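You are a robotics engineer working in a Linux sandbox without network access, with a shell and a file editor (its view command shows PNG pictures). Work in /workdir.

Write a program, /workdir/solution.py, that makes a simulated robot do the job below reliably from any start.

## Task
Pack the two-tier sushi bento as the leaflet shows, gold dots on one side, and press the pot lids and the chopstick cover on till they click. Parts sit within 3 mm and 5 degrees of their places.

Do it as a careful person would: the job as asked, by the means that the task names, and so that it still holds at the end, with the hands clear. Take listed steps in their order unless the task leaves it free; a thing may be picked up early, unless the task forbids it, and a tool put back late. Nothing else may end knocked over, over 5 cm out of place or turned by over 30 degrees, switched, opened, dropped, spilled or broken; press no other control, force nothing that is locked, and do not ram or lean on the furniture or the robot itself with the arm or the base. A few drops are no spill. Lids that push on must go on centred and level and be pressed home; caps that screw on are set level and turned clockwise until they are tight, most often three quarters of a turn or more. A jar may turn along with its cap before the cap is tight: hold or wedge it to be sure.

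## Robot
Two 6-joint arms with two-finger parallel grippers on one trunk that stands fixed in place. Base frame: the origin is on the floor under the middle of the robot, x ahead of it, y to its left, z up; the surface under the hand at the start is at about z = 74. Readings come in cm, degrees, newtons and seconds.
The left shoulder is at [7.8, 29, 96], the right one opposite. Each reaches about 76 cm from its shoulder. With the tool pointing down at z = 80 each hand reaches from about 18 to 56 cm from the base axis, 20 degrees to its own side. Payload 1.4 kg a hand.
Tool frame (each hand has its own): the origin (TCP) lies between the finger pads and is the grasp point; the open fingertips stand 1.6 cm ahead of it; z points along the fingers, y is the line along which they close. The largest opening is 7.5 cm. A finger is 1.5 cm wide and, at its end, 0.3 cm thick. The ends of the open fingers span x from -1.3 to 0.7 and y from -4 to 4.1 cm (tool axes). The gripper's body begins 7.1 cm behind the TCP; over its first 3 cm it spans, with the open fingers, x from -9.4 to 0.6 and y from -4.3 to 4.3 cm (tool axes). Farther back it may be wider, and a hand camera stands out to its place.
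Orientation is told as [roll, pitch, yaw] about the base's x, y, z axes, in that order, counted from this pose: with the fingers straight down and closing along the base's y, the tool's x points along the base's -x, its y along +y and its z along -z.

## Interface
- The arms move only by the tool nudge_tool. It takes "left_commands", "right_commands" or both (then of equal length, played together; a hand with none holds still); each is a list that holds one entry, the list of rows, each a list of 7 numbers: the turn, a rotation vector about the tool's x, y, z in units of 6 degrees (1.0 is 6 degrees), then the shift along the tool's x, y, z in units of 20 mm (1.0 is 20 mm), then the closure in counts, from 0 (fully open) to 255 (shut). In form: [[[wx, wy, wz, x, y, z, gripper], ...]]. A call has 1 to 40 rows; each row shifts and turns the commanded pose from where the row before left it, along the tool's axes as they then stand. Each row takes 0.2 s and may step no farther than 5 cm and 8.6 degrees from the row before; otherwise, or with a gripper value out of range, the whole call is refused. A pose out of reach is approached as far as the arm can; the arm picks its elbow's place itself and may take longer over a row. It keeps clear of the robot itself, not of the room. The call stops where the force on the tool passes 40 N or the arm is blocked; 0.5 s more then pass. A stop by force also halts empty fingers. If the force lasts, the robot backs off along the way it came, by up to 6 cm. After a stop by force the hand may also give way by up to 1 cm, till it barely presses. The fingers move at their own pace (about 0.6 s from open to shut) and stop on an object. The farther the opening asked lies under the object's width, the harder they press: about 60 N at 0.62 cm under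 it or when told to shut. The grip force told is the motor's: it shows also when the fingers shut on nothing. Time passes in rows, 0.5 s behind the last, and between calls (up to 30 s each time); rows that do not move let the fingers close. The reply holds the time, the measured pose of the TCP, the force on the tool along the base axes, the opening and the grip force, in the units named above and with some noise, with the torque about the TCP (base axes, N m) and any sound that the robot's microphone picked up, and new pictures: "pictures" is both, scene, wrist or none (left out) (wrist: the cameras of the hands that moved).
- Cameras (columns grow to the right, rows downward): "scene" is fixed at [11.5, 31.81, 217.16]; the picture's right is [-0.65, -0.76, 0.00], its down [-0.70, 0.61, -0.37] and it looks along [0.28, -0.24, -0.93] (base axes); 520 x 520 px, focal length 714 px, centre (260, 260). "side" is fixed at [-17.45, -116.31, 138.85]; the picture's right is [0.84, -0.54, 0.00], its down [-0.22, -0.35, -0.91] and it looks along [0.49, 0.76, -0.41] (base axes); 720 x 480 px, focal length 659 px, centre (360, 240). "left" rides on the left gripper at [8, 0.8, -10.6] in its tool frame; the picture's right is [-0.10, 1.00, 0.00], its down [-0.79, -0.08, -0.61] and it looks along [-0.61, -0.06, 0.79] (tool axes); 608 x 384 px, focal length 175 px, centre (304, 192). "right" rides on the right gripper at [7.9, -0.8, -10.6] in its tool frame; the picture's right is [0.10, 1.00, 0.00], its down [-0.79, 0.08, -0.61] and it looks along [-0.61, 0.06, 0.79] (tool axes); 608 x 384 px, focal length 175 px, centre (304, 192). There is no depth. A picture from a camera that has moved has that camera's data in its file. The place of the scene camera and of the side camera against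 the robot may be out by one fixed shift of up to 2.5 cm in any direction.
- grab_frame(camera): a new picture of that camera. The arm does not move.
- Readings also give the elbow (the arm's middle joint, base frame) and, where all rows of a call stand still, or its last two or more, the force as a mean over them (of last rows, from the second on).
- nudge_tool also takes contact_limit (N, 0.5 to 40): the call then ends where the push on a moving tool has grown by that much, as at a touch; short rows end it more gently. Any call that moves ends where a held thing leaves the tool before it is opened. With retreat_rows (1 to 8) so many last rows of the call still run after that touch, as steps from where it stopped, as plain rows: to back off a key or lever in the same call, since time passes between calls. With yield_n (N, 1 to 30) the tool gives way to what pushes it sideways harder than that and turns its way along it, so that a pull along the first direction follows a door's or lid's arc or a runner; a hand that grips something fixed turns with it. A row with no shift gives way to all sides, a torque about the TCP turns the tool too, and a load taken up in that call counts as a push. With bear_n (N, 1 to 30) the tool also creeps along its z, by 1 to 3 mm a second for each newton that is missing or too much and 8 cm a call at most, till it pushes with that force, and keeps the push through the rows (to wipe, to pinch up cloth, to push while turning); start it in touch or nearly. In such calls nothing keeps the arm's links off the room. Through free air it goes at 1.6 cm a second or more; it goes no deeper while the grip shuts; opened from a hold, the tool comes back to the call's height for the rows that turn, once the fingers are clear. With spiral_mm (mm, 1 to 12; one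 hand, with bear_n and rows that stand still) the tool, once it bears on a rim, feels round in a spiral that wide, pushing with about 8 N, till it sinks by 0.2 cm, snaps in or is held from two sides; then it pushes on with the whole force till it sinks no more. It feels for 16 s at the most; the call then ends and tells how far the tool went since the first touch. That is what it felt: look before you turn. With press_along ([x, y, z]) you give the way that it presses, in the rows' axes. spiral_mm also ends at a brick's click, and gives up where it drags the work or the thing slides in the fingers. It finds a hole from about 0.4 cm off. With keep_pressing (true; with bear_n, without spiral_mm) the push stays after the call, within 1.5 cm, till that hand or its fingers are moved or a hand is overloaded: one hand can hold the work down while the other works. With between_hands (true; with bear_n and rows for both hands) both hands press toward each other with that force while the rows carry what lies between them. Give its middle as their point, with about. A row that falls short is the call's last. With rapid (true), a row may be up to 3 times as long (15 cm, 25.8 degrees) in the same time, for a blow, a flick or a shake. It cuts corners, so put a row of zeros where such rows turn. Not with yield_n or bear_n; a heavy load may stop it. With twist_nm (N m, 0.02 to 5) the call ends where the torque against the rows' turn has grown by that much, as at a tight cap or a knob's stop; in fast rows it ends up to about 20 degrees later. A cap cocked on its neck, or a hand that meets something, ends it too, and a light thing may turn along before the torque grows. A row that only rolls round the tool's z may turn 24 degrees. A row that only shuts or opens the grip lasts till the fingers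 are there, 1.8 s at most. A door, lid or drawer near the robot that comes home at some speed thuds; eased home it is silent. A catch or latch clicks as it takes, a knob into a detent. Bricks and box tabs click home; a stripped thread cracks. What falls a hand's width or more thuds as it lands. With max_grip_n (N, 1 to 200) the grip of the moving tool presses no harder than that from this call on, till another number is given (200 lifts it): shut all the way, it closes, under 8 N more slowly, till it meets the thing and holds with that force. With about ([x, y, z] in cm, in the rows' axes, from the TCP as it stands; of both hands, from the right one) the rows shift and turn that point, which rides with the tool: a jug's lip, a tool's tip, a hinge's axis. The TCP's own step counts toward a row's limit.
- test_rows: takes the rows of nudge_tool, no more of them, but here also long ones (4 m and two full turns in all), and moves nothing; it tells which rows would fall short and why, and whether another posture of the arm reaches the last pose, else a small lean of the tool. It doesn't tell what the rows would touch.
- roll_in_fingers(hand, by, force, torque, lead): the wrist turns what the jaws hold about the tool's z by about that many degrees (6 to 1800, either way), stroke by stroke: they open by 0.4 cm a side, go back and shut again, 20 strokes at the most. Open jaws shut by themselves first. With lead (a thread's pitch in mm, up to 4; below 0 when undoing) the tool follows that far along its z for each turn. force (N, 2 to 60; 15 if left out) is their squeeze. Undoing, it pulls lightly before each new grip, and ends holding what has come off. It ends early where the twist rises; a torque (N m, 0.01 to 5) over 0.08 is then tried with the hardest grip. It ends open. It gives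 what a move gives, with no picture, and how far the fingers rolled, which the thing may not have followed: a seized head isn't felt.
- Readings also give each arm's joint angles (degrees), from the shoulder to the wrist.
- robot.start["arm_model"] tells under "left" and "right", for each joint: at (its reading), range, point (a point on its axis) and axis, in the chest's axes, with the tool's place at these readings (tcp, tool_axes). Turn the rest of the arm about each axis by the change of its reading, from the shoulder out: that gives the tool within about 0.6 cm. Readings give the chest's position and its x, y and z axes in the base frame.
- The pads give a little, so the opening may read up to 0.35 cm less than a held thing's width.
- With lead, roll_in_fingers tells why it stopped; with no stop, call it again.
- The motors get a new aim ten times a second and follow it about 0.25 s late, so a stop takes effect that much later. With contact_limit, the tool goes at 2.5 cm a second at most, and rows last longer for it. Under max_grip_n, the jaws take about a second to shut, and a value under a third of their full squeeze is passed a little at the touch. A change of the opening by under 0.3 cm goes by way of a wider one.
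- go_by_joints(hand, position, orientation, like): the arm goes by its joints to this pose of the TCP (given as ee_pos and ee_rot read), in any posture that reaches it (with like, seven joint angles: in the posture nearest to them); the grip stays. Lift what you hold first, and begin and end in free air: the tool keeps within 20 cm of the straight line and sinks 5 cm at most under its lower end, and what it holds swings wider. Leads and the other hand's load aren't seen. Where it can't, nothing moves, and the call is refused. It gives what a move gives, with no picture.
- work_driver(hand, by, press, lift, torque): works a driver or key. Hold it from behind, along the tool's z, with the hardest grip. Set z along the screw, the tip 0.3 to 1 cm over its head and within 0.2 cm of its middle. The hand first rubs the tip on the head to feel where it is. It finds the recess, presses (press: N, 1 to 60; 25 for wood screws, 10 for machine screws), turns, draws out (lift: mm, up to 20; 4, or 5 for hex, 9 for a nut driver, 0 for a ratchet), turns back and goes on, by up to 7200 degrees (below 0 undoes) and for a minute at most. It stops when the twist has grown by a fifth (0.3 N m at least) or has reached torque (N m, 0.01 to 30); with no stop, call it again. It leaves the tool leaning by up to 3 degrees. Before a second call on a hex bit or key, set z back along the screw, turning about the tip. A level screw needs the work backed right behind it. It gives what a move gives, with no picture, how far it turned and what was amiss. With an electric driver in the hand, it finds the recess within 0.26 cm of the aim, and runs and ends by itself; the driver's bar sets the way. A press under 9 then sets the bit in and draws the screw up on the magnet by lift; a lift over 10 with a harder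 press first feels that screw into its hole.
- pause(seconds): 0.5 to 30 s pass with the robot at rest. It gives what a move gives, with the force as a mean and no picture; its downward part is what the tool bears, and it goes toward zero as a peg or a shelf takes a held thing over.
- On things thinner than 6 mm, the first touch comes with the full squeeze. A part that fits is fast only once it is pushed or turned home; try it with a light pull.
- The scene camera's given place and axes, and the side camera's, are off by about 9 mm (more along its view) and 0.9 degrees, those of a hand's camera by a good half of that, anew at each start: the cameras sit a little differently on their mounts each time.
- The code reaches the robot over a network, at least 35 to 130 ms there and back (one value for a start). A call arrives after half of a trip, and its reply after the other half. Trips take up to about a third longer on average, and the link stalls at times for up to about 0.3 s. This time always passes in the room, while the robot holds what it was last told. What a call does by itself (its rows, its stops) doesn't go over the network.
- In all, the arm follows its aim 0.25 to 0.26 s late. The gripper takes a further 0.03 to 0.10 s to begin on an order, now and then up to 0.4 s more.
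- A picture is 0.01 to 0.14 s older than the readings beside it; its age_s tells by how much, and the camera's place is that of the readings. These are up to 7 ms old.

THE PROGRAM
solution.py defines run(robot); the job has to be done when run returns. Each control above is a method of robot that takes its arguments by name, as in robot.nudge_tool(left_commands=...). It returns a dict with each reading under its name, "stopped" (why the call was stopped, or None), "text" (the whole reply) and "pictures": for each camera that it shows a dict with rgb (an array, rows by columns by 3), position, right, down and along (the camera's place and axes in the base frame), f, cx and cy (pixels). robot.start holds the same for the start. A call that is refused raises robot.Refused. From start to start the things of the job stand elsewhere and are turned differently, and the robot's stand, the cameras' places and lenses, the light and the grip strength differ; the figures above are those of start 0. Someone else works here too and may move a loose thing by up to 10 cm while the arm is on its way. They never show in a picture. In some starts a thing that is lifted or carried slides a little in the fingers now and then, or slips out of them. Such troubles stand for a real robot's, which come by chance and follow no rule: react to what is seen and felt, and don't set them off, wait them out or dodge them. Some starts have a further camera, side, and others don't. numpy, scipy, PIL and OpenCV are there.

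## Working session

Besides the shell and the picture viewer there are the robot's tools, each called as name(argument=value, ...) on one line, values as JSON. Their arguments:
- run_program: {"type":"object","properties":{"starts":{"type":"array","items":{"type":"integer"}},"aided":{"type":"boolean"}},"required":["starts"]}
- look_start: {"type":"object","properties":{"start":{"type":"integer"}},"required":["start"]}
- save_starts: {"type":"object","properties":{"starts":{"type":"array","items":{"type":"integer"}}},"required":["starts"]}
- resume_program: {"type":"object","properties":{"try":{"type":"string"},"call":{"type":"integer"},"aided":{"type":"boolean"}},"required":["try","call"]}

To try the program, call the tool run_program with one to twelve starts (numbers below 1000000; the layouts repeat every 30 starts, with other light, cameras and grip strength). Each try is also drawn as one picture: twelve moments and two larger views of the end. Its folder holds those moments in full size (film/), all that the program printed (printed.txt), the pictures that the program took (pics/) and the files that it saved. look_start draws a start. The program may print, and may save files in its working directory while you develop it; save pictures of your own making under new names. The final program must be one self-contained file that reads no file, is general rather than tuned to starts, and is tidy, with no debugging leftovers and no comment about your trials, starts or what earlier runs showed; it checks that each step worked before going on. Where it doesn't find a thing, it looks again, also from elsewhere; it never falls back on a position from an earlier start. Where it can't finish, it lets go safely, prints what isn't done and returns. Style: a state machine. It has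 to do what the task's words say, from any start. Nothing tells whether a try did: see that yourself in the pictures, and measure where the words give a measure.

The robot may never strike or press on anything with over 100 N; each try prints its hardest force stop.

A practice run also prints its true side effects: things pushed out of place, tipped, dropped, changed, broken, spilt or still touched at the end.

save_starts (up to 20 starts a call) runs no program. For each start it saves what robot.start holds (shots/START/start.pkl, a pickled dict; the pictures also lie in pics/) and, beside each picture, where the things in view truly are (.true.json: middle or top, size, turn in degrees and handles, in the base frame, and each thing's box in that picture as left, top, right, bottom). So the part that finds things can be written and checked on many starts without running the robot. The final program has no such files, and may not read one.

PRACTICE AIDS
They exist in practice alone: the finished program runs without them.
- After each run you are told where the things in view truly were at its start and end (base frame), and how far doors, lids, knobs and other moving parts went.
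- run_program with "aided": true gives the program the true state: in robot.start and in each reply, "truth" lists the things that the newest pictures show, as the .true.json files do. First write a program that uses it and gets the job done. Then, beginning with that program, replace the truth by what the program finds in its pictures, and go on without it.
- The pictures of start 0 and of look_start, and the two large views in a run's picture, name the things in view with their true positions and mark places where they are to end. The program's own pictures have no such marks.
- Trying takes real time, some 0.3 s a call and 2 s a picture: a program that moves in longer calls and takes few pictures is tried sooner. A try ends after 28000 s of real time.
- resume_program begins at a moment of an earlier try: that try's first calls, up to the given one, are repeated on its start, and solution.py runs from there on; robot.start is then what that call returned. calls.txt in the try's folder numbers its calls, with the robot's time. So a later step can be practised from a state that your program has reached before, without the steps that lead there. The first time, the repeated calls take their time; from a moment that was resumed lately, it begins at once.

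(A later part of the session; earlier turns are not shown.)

```bash
cd /workdir && cp -r m bak/m_0110 && wc -l m/*.py && cat m/a_geometry.py m/b_parts.py
```

```text
   242 m/a_geometry.py
   221 m/b_parts.py
   287 m/c_vision.py
   256 m/d_world.py
   179 m/e_arm.py
   119 m/f_sight.py
   354 m/g_space.py
   422 m/h_task.py
  2080 total
"""Packs the two-tier sushi bento as the leaflet shows.

The program keeps a model of the table: every part has a pose with an uncertainty, and so have the
arms' joint errors and the cameras' mounts. Each picture corrects that model through the outlines of
the parts. A state machine takes the leaflet's steps in order; for each one it looks, plans a grasp,
carries the part, aligns it by sight, sets it in and checks the result.

Lengths are in cm and angles in degrees, but for rotation vectors, which are in radians.
"""
import copy
import math
from collections import namedtuple
from enum import Enum, auto
from functools import lru_cache
from itertools import product

import cv2
import numpy as np
from scipy.spatial import ConvexHull
from scipy.spatial.transform import Rotation

TABLE = 74.0
DEG = math.pi / 180
UP = np.array([0.0, 0.0, 1.0])


# ---------------------------------------------------------------------------------------- poses

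def shift(x=0.0, y=0.0, z=0.0):
    pose = np.eye(4)
    pose[:3, 3] = x, y, z
    return pose


def turn(axis, degrees):
    """The pose that turns about 'x', 'y' or 'z'; an array of angles gives an array of poses."""
    angle = np.radians(degrees)
    i, j = {'x': (1, 2), 'y': (2, 0), 'z': (0, 1)}[axis]
    pose = np.tile(np.eye(4), np.shape(angle) + (1, 1))
    pose[..., i, i] = pose[..., j, j] = np.cos(angle)
    pose[..., j, i] = np.sin(angle)
    pose[..., i, j] = -np.sin(angle)
    return pose


def upright(x, y, z, yaw=0.0):
    return shift(x, y, z) @ turn('z', yaw)


def pose_of(step):
    """The pose of a step: a shift followed by a rotation vector."""
    pose = shift(*step[:3])
    pose[:3, :3] = cv2.Rodrigues(np.array(step[3:], float))[0]
    return pose


def step_of(pose):
    return np.r_[pose[:3, 3], Rotation.from_matrix(pose[:3, :3]).as_rotvec()]


def inverse(pose):
    result = np.zeros_like(pose)
    result[..., :3, :3] = np.swapaxes(pose[..., :3, :3], -1, -2)
    result[..., :3, 3:] = -result[..., :3, :3] @ pose[..., :3, 3:]
    result[..., 3, 3] = 1
    return result


def place(pose, points):
    """Points given in the pose's frame, in the frame that the pose is given in."""
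    return points @ np.swapaxes(pose[..., :3, :3], -1, -2) + pose[..., None, :3, 3]


def adjoint(pose):
    """Carries a small step from the pose's own axes to the outer ones."""
    result = np.zeros((6, 6))
    result[:3, :3] = result[3:, 3:] = pose[:3, :3]
    result[:3, 3:] = np.cross(pose[:3, 3], pose[:3, :3].T).T
    return result


def yaw_of(pose):
    return math.degrees(math.atan2(pose[1, 0] - pose[0, 1], pose[0, 0] + pose[1, 1]))


def lean_of(pose):
    return math.degrees(math.acos(np.clip(pose[2, 2], -1, 1)))


def wrap(angle, period=360):
    return (angle + period / 2) % period - period / 2


def norm(vectors):
    return np.linalg.norm(vectors, axis=-1)


def spread(along, up, lean, yaw):
    """Standard deviations of a pose: sideways, upward, in lean and in yaw."""
    return np.array([along, along, up, lean * DEG, lean * DEG, yaw * DEG])


# ----------------------------------------------------------------------------------- kinematics

DOWN = turn('y', 180)
SHOULDER_OUT, SHOULDER_HEIGHT = 2.0, 96.0
UPPER_ARM, FOREARM, WRIST = 26.4, 25.224, 7.39
HAND = np.array([4.4, 0.0, 16.64])
JOINT_LOW, JOINT_HIGH = np.array([-110, -60, 9, -72, -86, -117]), np.array([110, 116, 150, 100.5, 86, 117])
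JOINT_SPARE = np.array([0, 2, 4, 2, 5, 5])
JOINT_STIFFNESS = np.array([140, 140, 140, 25, 17, 17])  # N cm for each degree


def forward(foot, q):
    """The tool's pose at joint angles q, and the step that a turn of each joint gives."""
    links = [(shift(*foot, SHOULDER_HEIGHT), 'z', q[0]), (shift(SHOULDER_OUT), 'y', q[1]),
             (shift(z=UPPER_ARM), 'y', q[2]), (shift(z=FOREARM), 'y', q[3]),
             (shift(z=WRIST) @ DOWN, 'x', q[4]), (np.eye(4), 'z', q[5])]
    pose, twists = np.eye(4), []
    for link, axis, angle in links:
        pose = pose @ link @ turn(axis, angle)
        direction = pose[:3, 'xyz'.index(axis)]
        twists.append(np.r_[np.cross(pose[:3, 3], direction), direction])
    return pose @ DOWN @ shift(*HAND), np.array(twists).T


def backward(foot, pose):
    """The joint angles for a pose of the tool, or for an array of poses; out of reach, the arm points toward it."""
    wrist = pose[..., :3, 3] - pose[..., :3, :3] @ HAND
    dx, dy = wrist[..., 0] - foot[0], wrist[..., 1] - foot[1]
    azimuth = np.degrees(np.arctan2(dy, dx))
    local = turn('z', -azimuth) @ pose
    tilt = np.degrees(np.arctan2(local[..., 0, 2], -local[..., 2, 2]))
    side = np.degrees(np.arcsin(np.clip(local[..., 1, 2], -1, 1)))
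    rest = turn('x', -side) @ turn('y', tilt) @ local @ DOWN
    spin = np.degrees(np.arctan2(rest[..., 1, 0], rest[..., 0, 0]))
    out = np.hypot(dx, dy) - SHOULDER_OUT - WRIST * np.sin(tilt * DEG)
    up = wrist[..., 2] - SHOULDER_HEIGHT + WRIST * np.cos(tilt * DEG)
    bend = (out ** 2 + up ** 2 - UPPER_ARM ** 2 - FOREARM ** 2) / (2 * UPPER_ARM * FOREARM)
    elbow = np.arccos(np.clip(bend, -1, math.cos(JOINT_LOW[2] * DEG)))
    shoulder = np.arctan2(out, up) - np.arctan2(FOREARM * np.sin(elbow), UPPER_ARM + FOREARM * np.cos(elbow))
    return np.stack([azimuth, shoulder / DEG, elbow / DEG, 180 - tilt - (shoulder + elbow) / DEG, side, spin], -1)


def within_range(q):
    return np.clip(q, JOINT_LOW + JOINT_SPARE * [0, 0.5, 0, 0.5, 0.5, 0.5], JOINT_HIGH - JOINT_SPARE / 2)


def strain(q):
    """How awkward joint angles are: infinite near their limits."""
    cost = (np.maximum(50 - q[..., 2], 0) / 30) ** 2 + (q[..., 4] / 45) ** 2 + (q[..., 5] / 110) ** 4
    return np.where(((q > JOINT_LOW + JOINT_SPARE) & (q < JOINT_HIGH - JOINT_SPARE)).all(-1), cost, np.inf)


# --------------------------------------------------------------------------------------- solids

class Solid:
    """The convex hull of some points."""

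    def __init__(self, points):
        hull = ConvexHull(points)
        self.points = hull.points[hull.vertices]
        self.centre = self.points.mean(0)
        self.planes = np.unique(hull.equations.round(5) + 0.0, axis=0)
        edges = [(np.delete(corners, k), face, other)
                 for face, corners in enumerate(hull.simplices) for k, other in enumerate(hull.neighbors[face])
                 if face < other and hull.equations[face, :3] @ hull.equations[other, :3] < 0.99999]
        self.edges = np.array([hull.points[ends] for ends, _, _ in edges])
        self.sides = np.array([hull.equations[[face, other]] for _, face, other in edges])

    def silhouette(self, eye):
        facing = self.sides[..., :3] @ eye + self.sides[..., 3] > 0
        return self.edges[facing[:, 0] != facing[:, 1]]

    def hides(self, eye, points, margin):
        """Which of the points it covers, seen from the eye."""
        start = self.planes[:, :3] @ eye + self.planes[:, 3] - margin
        slope = (points - eye) @ self.planes[:, :3].T
        crossing = -start / np.where(np.abs(slope) < 1e-9, 1e-9, slope)
        enter = np.where(slope < 0, crossing, 0).max(1)
        return enter < np.where(slope < 0, 1, crossing).min(1).clip(max=1)


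class Body:
    """Several solids as one, with points along their edges."""

    def __init__(self, solids):
        edges = np.vstack([solid.edges for solid in solids])
        points = np.vstack([np.linspace(a, b, 2 + int(norm(b - a) / 0.4)) for a, b in edges])
        self.points = points[np.unique((points / 0.15).round(), axis=0, return_index=True)[1]]
        self.corners = np.vstack([solid.points for solid in solids])
        self.planes = np.vstack([solid.planes for solid in solids])
        self.starts = np.cumsum([0] + [len(solid.planes) for solid in solids[:-1]])
        self.low, self.high = self.corners.min(0), self.corners.max(0)

    def distance(self, points, reach):
        """The distance of the nearest point, up to reach; below zero inside."""
        near = points[((points > self.low - reach) & (points < self.high + reach)).all(1)]
        if not len(near):
            return reach
        sides = near @ self.planes[:, :3].T + self.planes[:, 3]
        return min(reach, np.maximum.reduceat(sides, self.starts, axis=1).min())

    def gap(self, other, relative, reach):
        """The gap, up to reach, to another body that has this pose in the body's frame."""
        corners = place(relative, other.corners)
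        if (corners.min(0) > self.high + reach).any() or (corners.max(0) < self.low - reach).any():
            return reach
        return min(self.distance(place(relative, other.points), reach),
                   other.distance(place(inverse(relative), self.points), reach))


def rectangle(length, width, x=0.0, y=0.0):
    return np.array([[-1, -1], [1, -1], [1, 1], [-1, 1]]) * [length / 2, width / 2] + [x, y]


def circle(radius, x=0.0, y=0.0, corners=24):
    angle = np.arange(corners) * 2 * math.pi / corners
    return np.c_[np.cos(angle), np.sin(angle)] * radius * (1 + 3.3 / corners ** 2) + [x, y]


def rounded(polygon, radius, corners=16):
    """A convex polygon grown by a radius."""
    points = (np.asarray(polygon)[:, None] + circle(radius, corners=corners)).reshape(-1, 2)
    return points[ConvexHull(points).vertices]


def layers(*levels):
    """The solid through outlines at several heights."""
    return Solid(np.vstack([np.c_[outline, np.full(len(outline), z)] for outline, z in levels]))


def prism(outline, bottom, top):
    return layers((outline, bottom), (outline, top))


def box(xs, ys, zs):
    return Solid(np.array([[x, y, z] for x in xs for y in ys for z in zs], float))


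def moved(solid, pose):
    return Solid(place(pose, solid.points))


# ---------------------------------------------------------------------------------------- parts

# An outline is a solid whose silhouette shows these colours inside, between two heights; a picture's
# edges may lie off it by about so many pixels. With facing, it shows to that side only.
Outline = namedtuple('Outline', 'solid colours low high bias facing', defaults=(-99, 99, 0.2, None))
# A patch is a piece of a part's ground plan, less a hole, that shows these colours at these
# heights (or, if not wanted, does not).
Patch = namedtuple('Patch', 'colours heights area hole wanted', defaults=(None, True))
# A mark is some points that show these colours, unless the part is turned round; they face this way.
Mark = namedtuple('Mark', 'colours points facing')

WIDEST, FINGERTIP = 7.5, 1.6
# The hand's pitch, and how far it leans aside to keep clear of something as it takes a part.
SLANTS = [(pitch, 0) for pitch in (15, 5, 25, -5, 33, 40, 46, 50, -15, -25, -35)] + [(5, -7), (5, 7), (5, -12), (5, 12)]


class Grasp(namedtuple('Grasp', 'pose width cost rough lean', defaults=(False, 0))):
    """The tool's pose in the frame of the held part, the part's width there and how unwelcome the grasp
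    is. A rough one only serves to bring the part nearer."""

    def reaching(self):
        """The grasp as it is before the fingers shut and right the part."""
        return self._replace(pose=self.pose @ turn('x', self.lean))


def pinches(width, headings, points, cost=0.0):
    """The grasps with the fingertips 1 cm past one of the points, the first of which is the best. The
    hand's heading is across the line along which it closes."""
    return [Grasp(upright(*point, heading) @ turn('y', -pitch) @ DOWN @ shift(z=1 - FINGERTIP), width,
                  cost + 0.08 * math.dist(point, points[0]) ** 2 + ((pitch - 12) / 28) ** 2 + abs(lean), False, lean)
            for point in points for heading in headings for pitch, lean in SLANTS]


def stretch(width, tips, pitch, cost, spin=0, swivel=0):
    """A rough grasp with the hand held low and its fingertips at this point, for the end of the arm's reach."""
    pose = shift(*tips) @ turn('y', -pitch) @ turn('z', spin) @ turn('y', swivel) @ DOWN @ shift(z=-FINGERTIP)
    return Grasp(pose, width, cost, True)


def round_grasps(width, height):
    far = [(0.4, 1.15, 54.5, 3), (0, 1.7, 56.5, 4), (-0.4, 1.85, 57.3, 6), (-0.8, 1.9, 57.5, 9)]
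    return pinches(width, [0], [(0, 0, height)]) + [stretch(width, (x, 0, z), pitch, cost) for x, z, pitch, cost in far]


class Kind:
    """What a part looks like and how it is held. Its origin is the middle of its underside; period is
    the turn that leaves it as it was, 0 for a round part; squeeze is the grip force for it."""

    def __init__(self, name, period, blocks, outlines, patches, grasps=(), squeeze=15, mark=None):
        self.name, self.period, self.blocks, self.outlines, self.patches = name, period, blocks, outlines, patches
        self.grasps, self.squeeze, self.mark = sorted(grasps, key=lambda grasp: grasp.cost), squeeze, mark
        self.body = Body(blocks)
        self.hull = Body([Solid(self.body.corners)])
        self.plan = self.body.corners[ConvexHull(self.body.corners[:, :2]).vertices, :2]
        self.radius, self.height = norm(self.plan).max(), self.body.high[2]
        self.large = self.radius > 9 and np.ptp(self.plan[:, 1]) > 3
        self.turns = turn('z', np.arange(0, 360, period or 15))


def nearest_turn(period, seat, pose):
    """The seat, turned by whole periods to be as near as may be to the pose."""
    angle = yaw_of(inverse(seat) @ pose)
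    return seat @ turn('z', angle - wrap(angle, period) if period else angle)


BLACK, RED, WOOD = ('black', 'glare'), ('red', 'pink'), ('table', 'bamboo', 'rice')
RICE, WRAP = ('rice', 'cream', 'bamboo', 'white'), ('cream', 'rice', 'bamboo', 'carrot', 'avocado')
TIER_PLAN = rounded(rectangle(19.8, 13.3), 0.1, 8)
WALL, FLOOR, FOOT, TIER_HEIGHT = 0.25, 0.4, 0.6, 4.2
SLOT_X, CELL_X, ROW_Y = 3.25, 6.5, 2.8
PLATE_TOP, CRADLE_BED, CRADLE_Y = 0.9, 1.3, 1.15


def plain(colours, plan, heights):
    """The patches of a part of one colour."""
    return [Patch(colours, heights, plan), Patch(colours, heights, rounded(plan, 1.2), rounded(plan, 0.2), False)]


def tier_kind(name, colours, base, slots):
    top, middle = base + TIER_HEIGHT, base + TIER_HEIGHT / 2 + 0.05
    blocks = [prism(rectangle(20, WALL, y=side * (6.75 - WALL / 2)), base, top) for side in (-1, 1)]
    blocks += [prism(rectangle(WALL, 13.5, x=side * (10 - WALL / 2)), base, top) for side in (-1, 1)]
    blocks.append(prism(rectangle(19.3, 12.8), 0, base + FLOOR))
    blocks += [prism(rectangle(0.9, 0.6, x, y), base, base + 3.2) for x in slots for y in (-6.25, 6.25)]
    side = shift(0, -6.75, middle) @ turn('x', 90)
    outlines = [Outline(prism(TIER_PLAN, base, top), colours, top - 0.1),
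                Outline(moved(prism(circle(0.87), 0, 0.06), side), ('gold',), facing=side[:3, 2])]
    if colours is RED:
        outlines.append(Outline(prism(rounded(rectangle(19.5, 13.0), 0.15, 8), base, top), RED, high=base + 0.1, bias=1.0))
    grasps = []
    for sign in (-1, 1):
        grasps += pinches(WALL, (0, 180), [(x, sign * 6.62, top - 1) for x in (0, -2, 2, -5, 5, -7, 7)])
        grasps += pinches(WALL, (90, 270), [(sign * 9.87, y, top - 1) for y in (0, -2, 2, -4, 4)], 0.5)
    dot = Mark(('gold',), place(side, np.c_[circle(0.4, corners=8), np.zeros(8)]), side[:3, 2])
    return Kind(name, 360, blocks, outlines, plain(colours, TIER_PLAN, (base, top)), grasps, 45, dot)


def lid_kind():
    plate = prism(TIER_PLAN, FOOT, PLATE_TOP)
    blocks = [plate, prism(rectangle(19.3, 12.8), 0, FOOT)]
    for side in (-1, 1):
        blocks.append(prism(rectangle(0.3, 4.0, x=side * 8.9), PLATE_TOP, 2.5))
        blocks += [prism(rectangle(1.4, width, side * 6.0, y), PLATE_TOP, 2.5)
                   for y, width in ((-1.85, 0.3), (0, 1.2), (1.85, 0.3))]
    grasps = pinches(4.0, (0, 180), [(6.0, 0, 2.2)]) + pinches(0.3, (90, 270), [(8.9, 0, 2.2)], 0.5)
    return Kind('lid', 180, blocks, [Outline(plate, BLACK, PLATE_TOP - 0.1)], plain(BLACK, TIER_PLAN, (PLATE_TOP,)),
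                grasps, 45)


def cover_kind():
    plan = rectangle(19, 4.7)
    body = prism(plan, 0, 1.8)
    grasps = pinches(4.7, [0], [(x, 0, 1.5) for x in (0, -2, 2, -4, 4, -6, 6)])
    outlines = [Outline(body, RED, 1.7), Outline(body, RED, high=0.1, bias=0.7)]
    return Kind('chopstick cover', 180, [body], outlines, plain(RED, plan, (0, 1.8)), grasps, 25)


def divider_kind():
    plan = rectangle(12.5, 0.3)
    body = prism(plan, 0, 3.1)
    patches = [Patch(('green',), (1.3, 2.7), plan)]
    grasps = pinches(0.3, [0], [(x, 0, 2.4) for x in (0, -2, 2, -4, 4)])
    return Kind('divider', 180, [body], [Outline(body, ('green',))], patches, grasps, 45)


def maki_kind(filling):
    outlines = [Outline(prism(circle(1.71), 2.64, 2.65), RICE), Outline(prism(circle(1.8), 0, 2.6), ('nori',), high=2.4)]
    patches = [Patch((filling,), (2.6,), circle(0.45)), Patch(RICE, (2.6,), circle(1.5), circle(0.95))]
    return Kind(filling + ' maki', 0, [prism(circle(1.8, corners=12), 0, 2.6)], outlines, patches,
                round_grasps(3.6, 1.8), 8)


def roll_kind():
    section = circle(1, corners=16) * [1.7, 1.5]
    levels = [(section * scale, side * y) for side in (-1, 1) for y, scale in ((4.2, 1), (4.5, 0.8))]
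    body = moved(layers(*levels), shift(z=1.5) @ turn('x', 90))
    grasps = pinches(3.4, [90], [(0, y, 1.6) for y in (0, -1.5, 1.5, -3, 3)])
    for pitch, past, cost in ((20, 0.7, 2), (33, 0.4, 3), (44, 0.12, 5), (53, -0.1, 8)):
        grasps += [stretch(3.3, (past * math.sin(pitch * DEG), y, 1.5 - past * math.cos(pitch * DEG)), pitch,
                           cost + abs(y) / 2 + abs(swivel) / 30, spin, swivel)
                   for y in (0, -2, 2) for spin in (-90, 90) for swivel in (0, -15, 15)]
    return Kind('rice paper roll', 180, [body], [Outline(body, WRAP)], plain(WRAP, rectangle(3.0, 8.6), (1.8,)), grasps, 8)


def ball_kind():
    corners = [[-1.6, -1.5], [1.6, -1.5], [0, 1.5]]
    plan, face, band = rounded(corners, 0.9), rounded(corners, 0.65), rectangle(1.8, 2.0, y=-1.4)
    body = layers((face, 0), (plan, 0.3), (plan, 2.3), (face, 2.6))
    outlines = [Outline(body, ('rice', 'cream'), 0.5), Outline(prism(band, 2.6, 2.62), ('nori', 'black'))]
    patches = [Patch(RICE, (2.6,), face, rounded(band, 0.2)), Patch(('nori', 'black'), (2.6,), rectangle(1.4, 1.5, y=-1.3))]
    grasps = pinches(4.8, (0, 180), [(0, 0, 1.8)])
    for side in (-1, 1):
        grasps += pinches(4.65, (side * 62, side * 62 + 180), [(side * 0.35, -0.84, 1.8)], 0.5)
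    return Kind('rice ball', 360, [prism(rounded(corners, 0.9, 8), 0, 2.6)], outlines, patches, grasps, 8)


def chopstick_kind():
    plan = np.array([[-8.5, -0.3], [5.6, -0.3], [8.5, -0.13], [8.5, 0.13], [5.6, 0.3], [-8.5, 0.3]])
    grasps = [grasp for z, cost in ((0.95, 0), (1.3, 1.5))
              for grasp in pinches(0.6, (0, 180), [(x - 0.5, 0, z) for x in (0, -2, 2)], cost)]
    butt = Mark(WOOD, np.array([[x, y, 0.6] for x in (-8.1, -7.8) for y in (-0.24, 0.24)]), UP)
    return Kind('chopstick', 360, [prism(plan, 0, 0.6)], [Outline(prism(plan, 0.59, 0.6), WOOD)],
                plain(WOOD, plan, (0.6,)), grasps, 20, butt)


def pot_kind(name, side, top):
    """The sauce is glossy, so that its colour is sure only from above."""
    plan = circle(1.68)
    outlines = [Outline(prism(plan, 0, 2.2), side, high=2.1), Outline(prism(circle(1.64), 2.18, 2.19), (), bias=0.4)]
    return Kind(name, 0, [prism(circle(1.68, corners=12), 0, 2.2)], outlines, plain(top, plan, (2.2,)),
                round_grasps(3.36, 1.9))


def pot_lid_kind():
    plan = circle(1.95)
    return Kind('pot lid', 0, [prism(circle(1.95, corners=12), 0, 1.1)], [Outline(prism(plan, 0, 1.1), ('white',), 0.5)],
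                plain(('white',), plan, (1.1,)), pinches(3.9, [0], [(0, 0, 1.3)]), 25)


def leaflet_kind():
    """The leaflet leans back on a prop; only its margins are plain white."""
    def strip(colours, length, width, x, up, wanted=True):
        return Patch(colours, (max(up, 0) * 0.866,), rectangle(length, width, x, up * 0.5 - 7.5), None, wanted)

    body = Solid(np.array([[x, y, z] for x in (-21.3, 21.3) for y, z in ((-7.5, 0), (7.5, 26.5), (9, 0))]))
    patches = [strip(('white',), 41, 0.5, 0, up) for up in (0.8, 29.2)] + [strip(('white',), 41, 1.0, 0, -2.5, False)]
    patches += [strip(('white',), 1.5, 2.0, x, 4, False) for x in (-23, 23)]
    return Kind('leaflet', 360, [body], [], patches)


BLACK_TIER = tier_kind('black tier', BLACK, 0, (-SLOT_X, SLOT_X))
RED_TIER = tier_kind('red tier', RED, FOOT, (SLOT_X,))
LID, COVER, DIVIDER, CHOPSTICK, LEAFLET = lid_kind(), cover_kind(), divider_kind(), chopstick_kind(), leaflet_kind()
MAKI = {filling: maki_kind(filling) for filling in ('carrot', 'avocado', 'cabbage')}
ROLL, BALL, POT_LID = roll_kind(), ball_kind(), pot_lid_kind()
CHILLI_POT = pot_kind('chilli pot', ('chilli',), RED + ('chilli',))
PEANUT_POT = pot_kind('peanut pot', ('gold',), ('gold',))


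# ------------------------------------------------------------------------------------- the hand

# The edges of a finger as its camera sees them, with y counted outward from the gripping face.
FINGER_BACK = np.array([[0.6, 0.26, 1.62], [0.61, 0.75, -1.19], [0.62, 2.2, -4.66]])
FINGER_FACE = np.array([[0.05, 0.02, 1.52], [-0.52, 0.04, 1.52], [-1.75, 0.02, 0.08], [-4.48, 0.21, -2.88]])


@lru_cache(maxsize=None)
def hand_body(opening):
    """The fingers, the gripper, the wrist and the camera, in the tool's frame."""
    sections = [(-0.55, 0.27, 1.6), (-2.9, 0.75, -1.2), (-6.0, 2.2, -4.7), (-8.0, 2.6, -7.0)]
    blocks = []
    for side in (-1, 1):
        levels = [(rectangle(0.6 - x, thick, (0.6 + x) / 2, side * (opening + thick) / 2), z) for x, thick, z in sections]
        blocks += [layers(*levels[:2]), layers(*levels[1:])]
    half = max(4.3, opening / 2 + 2.6)
    blocks += [box((-9.4, 0.9), (-half, half), (-10.1, -6.9)), prism(circle(3.5, -4.4, corners=6), -17, -10),
               prism(circle(6.5, -4.4, corners=6), -27, -16),
               layers((rectangle(1.6, 4.0, 8.3), -9.9), (rectangle(3.4, 4.0, 8.7), -11.3), (rectangle(11, 4.0, 4.5), -13.6))]
    return Body(blocks)
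```

```bash
cd /workdir && cat m/e_arm.py m/f_sight.py
```

```text
# ------------------------------------------------------------------------------------- the arms

# Joint angles at which an arm is out of the overhead camera's view, and out of the other arm's way.
ASIDE = np.array([-85, -20, 105, 85, 0, 0])
REST = {'right': ASIDE, 'left': np.array([12, -35, 112, 88, 0, 0])}


class Trouble(Exception):
    """Something did not go as planned."""


def camera_pose(picture):
    pose = shift(*picture['position'])
    pose[:3, :3] = Rotation.from_matrix(np.array([picture[axis] for axis in ('right', 'down', 'along')]).T).as_matrix()
    return pose


def miss(pose, goal):
    """How far a pose is from a goal: sideways, upward and in degrees."""
    offset = pose[:3, 3] - goal[:3, 3]
    return norm(offset[:2]), offset[2], norm(step_of(inverse(goal) @ pose)[3:]) / DEG


class Arm:
    """One arm with its hand and camera. Poses are true ones, as far as the model knows them; aim is
    the commanded pose, which the soft joints trail."""

    def __init__(self, robot, model, side):
        self.robot, self.side = robot, side
        self.foot = (6.0, 30.0 if side == 'left' else -30.0)
        self.tool = Tool(model, self.foot)
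        self.take(robot.start)
        self.aim, self.opening = self.tool.reading, WIDEST
        mount = inverse(self.aim) @ camera_pose(robot.start['pictures'][side])
        self.camera = Node(model, self.tool, mount, spread(0.3, 0.6, 0.5, 0.5))
        self.gain, self.held, self.clicks = None, None, 0

    def take(self, reply):
        pose = shift(*reply[self.side + '_ee_pos'])
        pose[:3, :3] = Rotation.from_euler('xyz', reply[self.side + '_ee_rot'], degrees=True).as_matrix()
        self.tool.read(pose @ DOWN)
        self.reply, self.width = reply, reply[self.side + '_width']

    def pose(self):
        return self.tool.world()

    def play(self, aims, hold=1, **options):
        """Commands these poses in turn, and holds the last for some rows. Tells why it stopped, if it did."""
        way, closure = [self.aim], float(np.clip(255 * (1 - self.opening / WIDEST), 0, 255))
        for aim in aims:
            step = step_of(inverse(way[-1]) @ aim)
            count = math.ceil(max(norm(step[:3]) / 4.5, norm(step[3:]) / (8 * DEG), 1))
            way += [way[-1] @ pose_of(step * (k + 1) / count) for k in range(count)]
        way += [way[-1]] * hold
        steps = [step_of(inverse(a) @ b) for a, b in zip(way, way[1:])]
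        rows = [[*map(float, step[3:] / (6 * DEG)), *map(float, step[:3] / 2), closure] for step in steps]
        for first in range(0, len(rows), 40):
            self.take(self.robot.nudge_tool(**{self.side + '_commands': [rows[first:first + 40]]}, **options))
            self.clicks += sum(str(self.reply.get('heard')).count(sound) for sound in ('snap', 'click'))
            stopped = self.reply['stopped'] or next((key for key in self.reply if 'out of reach' in key), None)
            self.aim = self.tool.reading if stopped else way[min(first + 40, len(rows))]
            if stopped:
                return stopped
        return None

    def move(self, aims, hold=1, **options):
        stopped = self.play(aims, hold, **options)
        if stopped:
            raise Trouble(f'the {self.side} arm stopped: {stopped}')

    def held_back(self, sideways, upward):
        """Whether the tool trails its aim by more than this; it may also sag below it."""
        aside, above, _ = miss(self.tool.reading, self.aim)
        return aside > sideways or not -2.2 < above < upward

    def ease(self):
        """Takes the aim back to the tool, so that the arm no longer pushes."""
        step = step_of(inverse(self.aim) @ self.tool.reading)
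        count = math.ceil(norm(step[:3]) + 1)
        self.move([self.aim @ pose_of(step * (k + 1) / count) for k in range(count)])
        if self.held_back(1.5, 1.5):
            self.aim = self.tool.reading

    def swing(self, waypoints):
        """Goes through free air by way of these joint angles."""
        aims = [self.aim]
        for q in waypoints:
            start = backward(self.foot, aims[-1])
            poses = [forward(self.foot, between)[0] for between in np.linspace(start, q, 7)]
            steps = np.array([step_of(inverse(a) @ b) for a, b in zip(poses, poses[1:])])
            count = math.ceil(6 * max(norm(steps[:, :3]).max() / 3, norm(steps[:, 3:]).max() / (7 * DEG)) + 1e-6)
            aims += [forward(self.foot, between)[0] for between in [*np.linspace(start, q, count + 1)[1:], q]]
        self.move(aims[1:], 0)
        log('  swing', self.side, len(aims), self.tool.angles, 'lead', self.aim[:3, 3] - self.tool.reading[:3, 3])  #D
        if self.held_back(1.5, 2.0):
            self.ease()
            raise Trouble(f'the {self.side} hand is held back')

    def line(self, pose, pace):
        """The aims that take the tool straight to a pose, with the aim as far ahead as it is now."""
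        end = self.tool.reading_for(pose) @ inverse(self.tool.reading) @ self.aim
        step = step_of(inverse(self.aim) @ end)
        count = math.ceil(max(norm(step[:3]) / pace, norm(step[3:]) / (4 * DEG)) + 1e-6)
        angles = backward(self.foot, np.array([self.aim @ pose_of(step * (k + 1) / count) for k in range(count)]))
        return [forward(self.foot, q)[0] for q in np.clip(angles, JOINT_LOW, JOINT_HIGH)]

    def slide(self, pose, pace=1.0):
        self.move(self.line(pose, pace))

    def settle(self, pose, sideways=0.05, upward=0.1):
        """Corrects the aim till the tool is at the pose, as near as friction allows. Tells whether its way was free."""
        for _ in range(7):
            aside, above, turned = miss(self.pose(), pose)
            log('    settle', step_of(inverse(pose) @ self.pose()) * [1, 1, 1, 57, 57, 57], self.aim[:3, 3] - self.tool.reading[:3, 3])  #D
            if aside < sideways and abs(above) < upward and turned < 8 * sideways:
                break
            self.slide(pose)
            if self.held_back(1.2, 1.3):
                log('    settle held back', self.aim[:3, 3] - self.tool.reading[:3, 3])  #D
                self.ease()
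                return False
        return True

    def rise(self, height):
        """Goes up by this much, and makes up for what the joints' friction takes of it."""
        goal = shift(z=height) @ self.pose()
        for _ in range(3):
            self.slide(goal, 0.5)
            if miss(self.pose(), goal)[1] > -0.4:
                break

    def descend(self, pose, height, stride=0.6):
        """Goes down over a pose till it is that high above it, or meets something. Tells whether it got there."""
        above, forces = miss(self.pose(), pose)[1], [self.reply[self.side + '_force'][2]]
        for _ in range(8 + 2 * abs(int((above - height) / stride))):
            if above < height + 0.15:
                return True
            self.slide(shift(z=max(above - stride, height)) @ pose, 0.4)
            before, above, lead = above, miss(self.pose(), pose)[1], miss(self.tool.reading, self.aim)[1]
            forces.append(self.reply[self.side + '_force'][2])
            log('    descend %.2f aside %.2f lead %.2f' % (above, miss(self.pose(), pose)[0], lead), self.reply[self.side + '_force'])  #D
            if self.held_back(1.5, 1.3) or (before - above < stride / 2 and lead > 0.6
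                                            and forces[-1] > np.median(forces[:-1]) + 2.5):
                self.move([shift(z=(lead - 0.35) * k / 2) @ self.aim for k in (1, 2)])
                break
        return False

    def push(self, point, force, travel):
        """Pushes straight down at a point of the tool, harder and harder, till something clicks, the force
        is reached or the tool has gone that far; then eases off."""
        clicks, start = self.clicks, self.pose()
        for load in np.arange(4, force + 1, 3):
            at = place(self.tool.reading, point[None])[0]
            torques = forward(self.foot, self.tool.angles)[1].T @ np.r_[-UP, np.cross(at, -UP)] * load
            aim = forward(self.foot, self.tool.angles + torques / JOINT_STIFFNESS)[0]
            self.move([self.aim @ pose_of(step_of(inverse(self.aim) @ aim) / 2), aim])
            log('    push', load, (self.pose() - start)[:3, 3], self.reply[self.side + '_force'], self.reply[self.side + '_moment'], self.clicks)  #D
            if self.clicks > clicks or miss(self.pose(), start)[1] < -travel or miss(self.pose(), start)[0] > 0.8:
                break
        self.ease()

    def open(self, opening):
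        self.opening = min(opening, WIDEST)
        self.move([], 3)

    def shut(self, squeeze):
        self.opening = 0.0
        self.move([], 6, max_grip_n=squeeze)

    def picture(self):
        self.move([], 1, pictures='wrist')
        return self.reply['pictures'][self.side]

    def view(self, picture):
        view = View(picture, self.gain, self.camera.world())
        hide_gripper(view, inverse(self.camera.pose), self.width)
        return view


# ------------------------------------------------------------------------- keeping track by sight

def rest_spread(kind):
    """How well the pose of a part is known that was found lying about; food may lie on a mat or on its edge."""
    if kind in (*MAKI.values(), ROLL, BALL):
        return spread(0.5, 0.3, 8, 8)
    if kind in (DIVIDER, CHOPSTICK):
        return spread(0.5, 0.1, 1.5, 4)
    return spread(0.5, 0.03, 0.2, 4)


def rest_height(kind):
    return TABLE + {DIVIDER: 0.4, CHOPSTICK: 1.2}.get(kind, 0.3 if kind in (*MAKI.values(), ROLL, BALL) else 0.0)


def measure(model, view, camera, part, members=None):
    """Fits the outlines of a part, or of some that move with it, and tells how surprising the result is."""
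    relative, _, prior = model.relation(part, camera)
    doubt = math.sqrt(np.trace(prior[:3, :3]) / 2)
    blur = doubt * view.focal / norm(relative[:3, 3])
    starts, view.pose, pose = [np.zeros(6)], camera.world(), part.world()
    if blur > 4 and lean_of(pose) < 25:
        turned = min(3 * math.sqrt(prior[5, 5]) / DEG, part.kind.period / 2)
        yaws = yaw_of(pose) + np.linspace(-turned, turned, 1 + 2 * int(turned * part.kind.radius / 40))
        rivals = [other for other in model.parts if other.kind is part.kind and other is not part]
        reach = min([3 * doubt] + [norm(other.world()[:2, 3] - pose[:2, 3]) / 2 for other in rivals])
        hit = search([view], part.kind, pose[2, 3], pose[:2, 3] - reach, pose[:2, 3] + reach,
                     yaws if len(yaws) > 1 else [yaw_of(pose)])[0]
        if hit.score > 0.25:
            found = upright(hit.x, hit.y, pose[2, 3], hit.yaw) @ turn('z', -yaw_of(pose)) @ shift(*-pose[:3, 3]) @ pose
            starts.append(step_of(inverse(pose) @ found))
    fits = [model.fit(view, camera, part, members or [part], start, (9, 6, 4, 3, 2) if blur > 2 else (5, 3, 2))
            for start in starts]
    fit = max(fits, key=lambda fit: fit.share * math.sqrt(fit.seen))
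    surprise = fit.step @ np.linalg.solve(prior, fit.step)
    log('    match', part, fit.seen, '%.2f' % fit.share, 'chi %.0f' % surprise, 'blur %.1f' % blur, fit.step * [1, 1, 1, 57, 57, 57])  #D
    return fit, surprise


def match(model, view, camera, part, least=0.5, most=25, members=None):
    """Corrects the model by a part's outlines in a view, if at least this share of them is found, with at
    most this surprise. Tells whether that is so, or gives None if too little of them is in sight."""
    fit, surprise = measure(model, view, camera, part, members)
    if fit.seen < 15:
        return None
    if fit.share < least or surprise > most:
        return False
    model.absorb(part, camera, fit)
    read_mark(model, view, camera, part)
    return True


def follow(model, view, camera, part, sizes=(0.4, 1.5, 4.0), least=0.6):
    """Finds a part again that has been pushed, with all that rides on it, or has slid in the fingers."""
    held, members = isinstance(part.parent, Tool), part.family()
    top = max(members, key=lambda each: (each.kind.large, each.world()[2, 3])) if part.kind.large else part
    for size in sizes:
        covariance = model.covariance.copy()
        lean = min(10 * size, 15) if held or not part.kind.large else 2 if part.parent else 0
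        model.loosen(part, spread(size, size if held else 0.3 if lean else 0, lean, 25 * size / part.kind.radius))
        if match(model, view, camera, top, least + 0.03 * size, members=members):
            return True
        model.covariance = covariance
    return False


def track(model, view, camera, part):
    """Like match, but allows that the part, or the stack that it belongs to, has moved."""
    result = match(model, view, camera, part)
    if result is False and part.base() is not part and follow(model, view, camera, part.base()):
        result = match(model, view, camera, part)
    return follow(model, view, camera, part) if result is False else result


def track_held(model, view, camera, part):
    """Like track, for a part in the camera's own hand: the same sight again tells nothing new."""
    covariance = model.covariance.copy()
    model.loosen(part, spread(0.03, 0.1, 1.0, 0.6))
    fit, surprise = measure(model, view, camera, part)
    relative = inverse(camera.world()) @ part.world()
    before, after = (place(pose, part.kind.body.corners) for pose in (relative, relative @ pose_of(fit.step)))
    moved = np.median(norm(view.pixels(after) - view.pixels(before)))
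    found = fit.seen >= 15 and fit.share > 0.5 and surprise < 25
    if found and moved > 0.5:
        model.absorb(part, camera, fit)
        return True
    model.covariance = covariance
    return None if fit.seen < 15 else found or follow(model, view, camera, part, (0.4, 1.5))


def notice(model, view, camera, part):
    """Uses a part that happens to be in sight, but only where its outlines are plain."""
    fit, surprise = measure(model, view, camera, part)
    if fit.seen >= 15 and fit.share > 0.75:
        if surprise < 10:
            model.absorb(part, camera, fit)
            read_mark(model, view, camera, part)
        else:
            follow(model, view, camera, part, (0.4,), 0.75)


def read_mark(model, view, camera, part):
    """Gathers evidence on which way round a part lies, and turns it in the model if need be."""
    mark, view.pose = part.kind.mark, camera.world()
    if mark is None:
        return
    for sense in (1, -1):
        pose = part.world() @ turn('z', 90 - 90 * sense)
        points = place(pose, mark.points)
        sight = view.pose[:3, 3] - points.mean(0)
        pixels = view.project(points)[None]
        sharp = sight @ pose[:3, :3] @ mark.facing / norm(sight) ** 2 * view.focal > 3
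        if sharp and sample(view.clear, pixels).min() > 0.99 and model.visible(part, view.pose[:3, 3], points).all():
            part.facing += sense * np.clip(sample(view.shows(mark.colours), pixels).mean() * 3 - 1, -1, 1)
    if part.facing < 0:
        part.spin(180)
        part.facing *= -1
```

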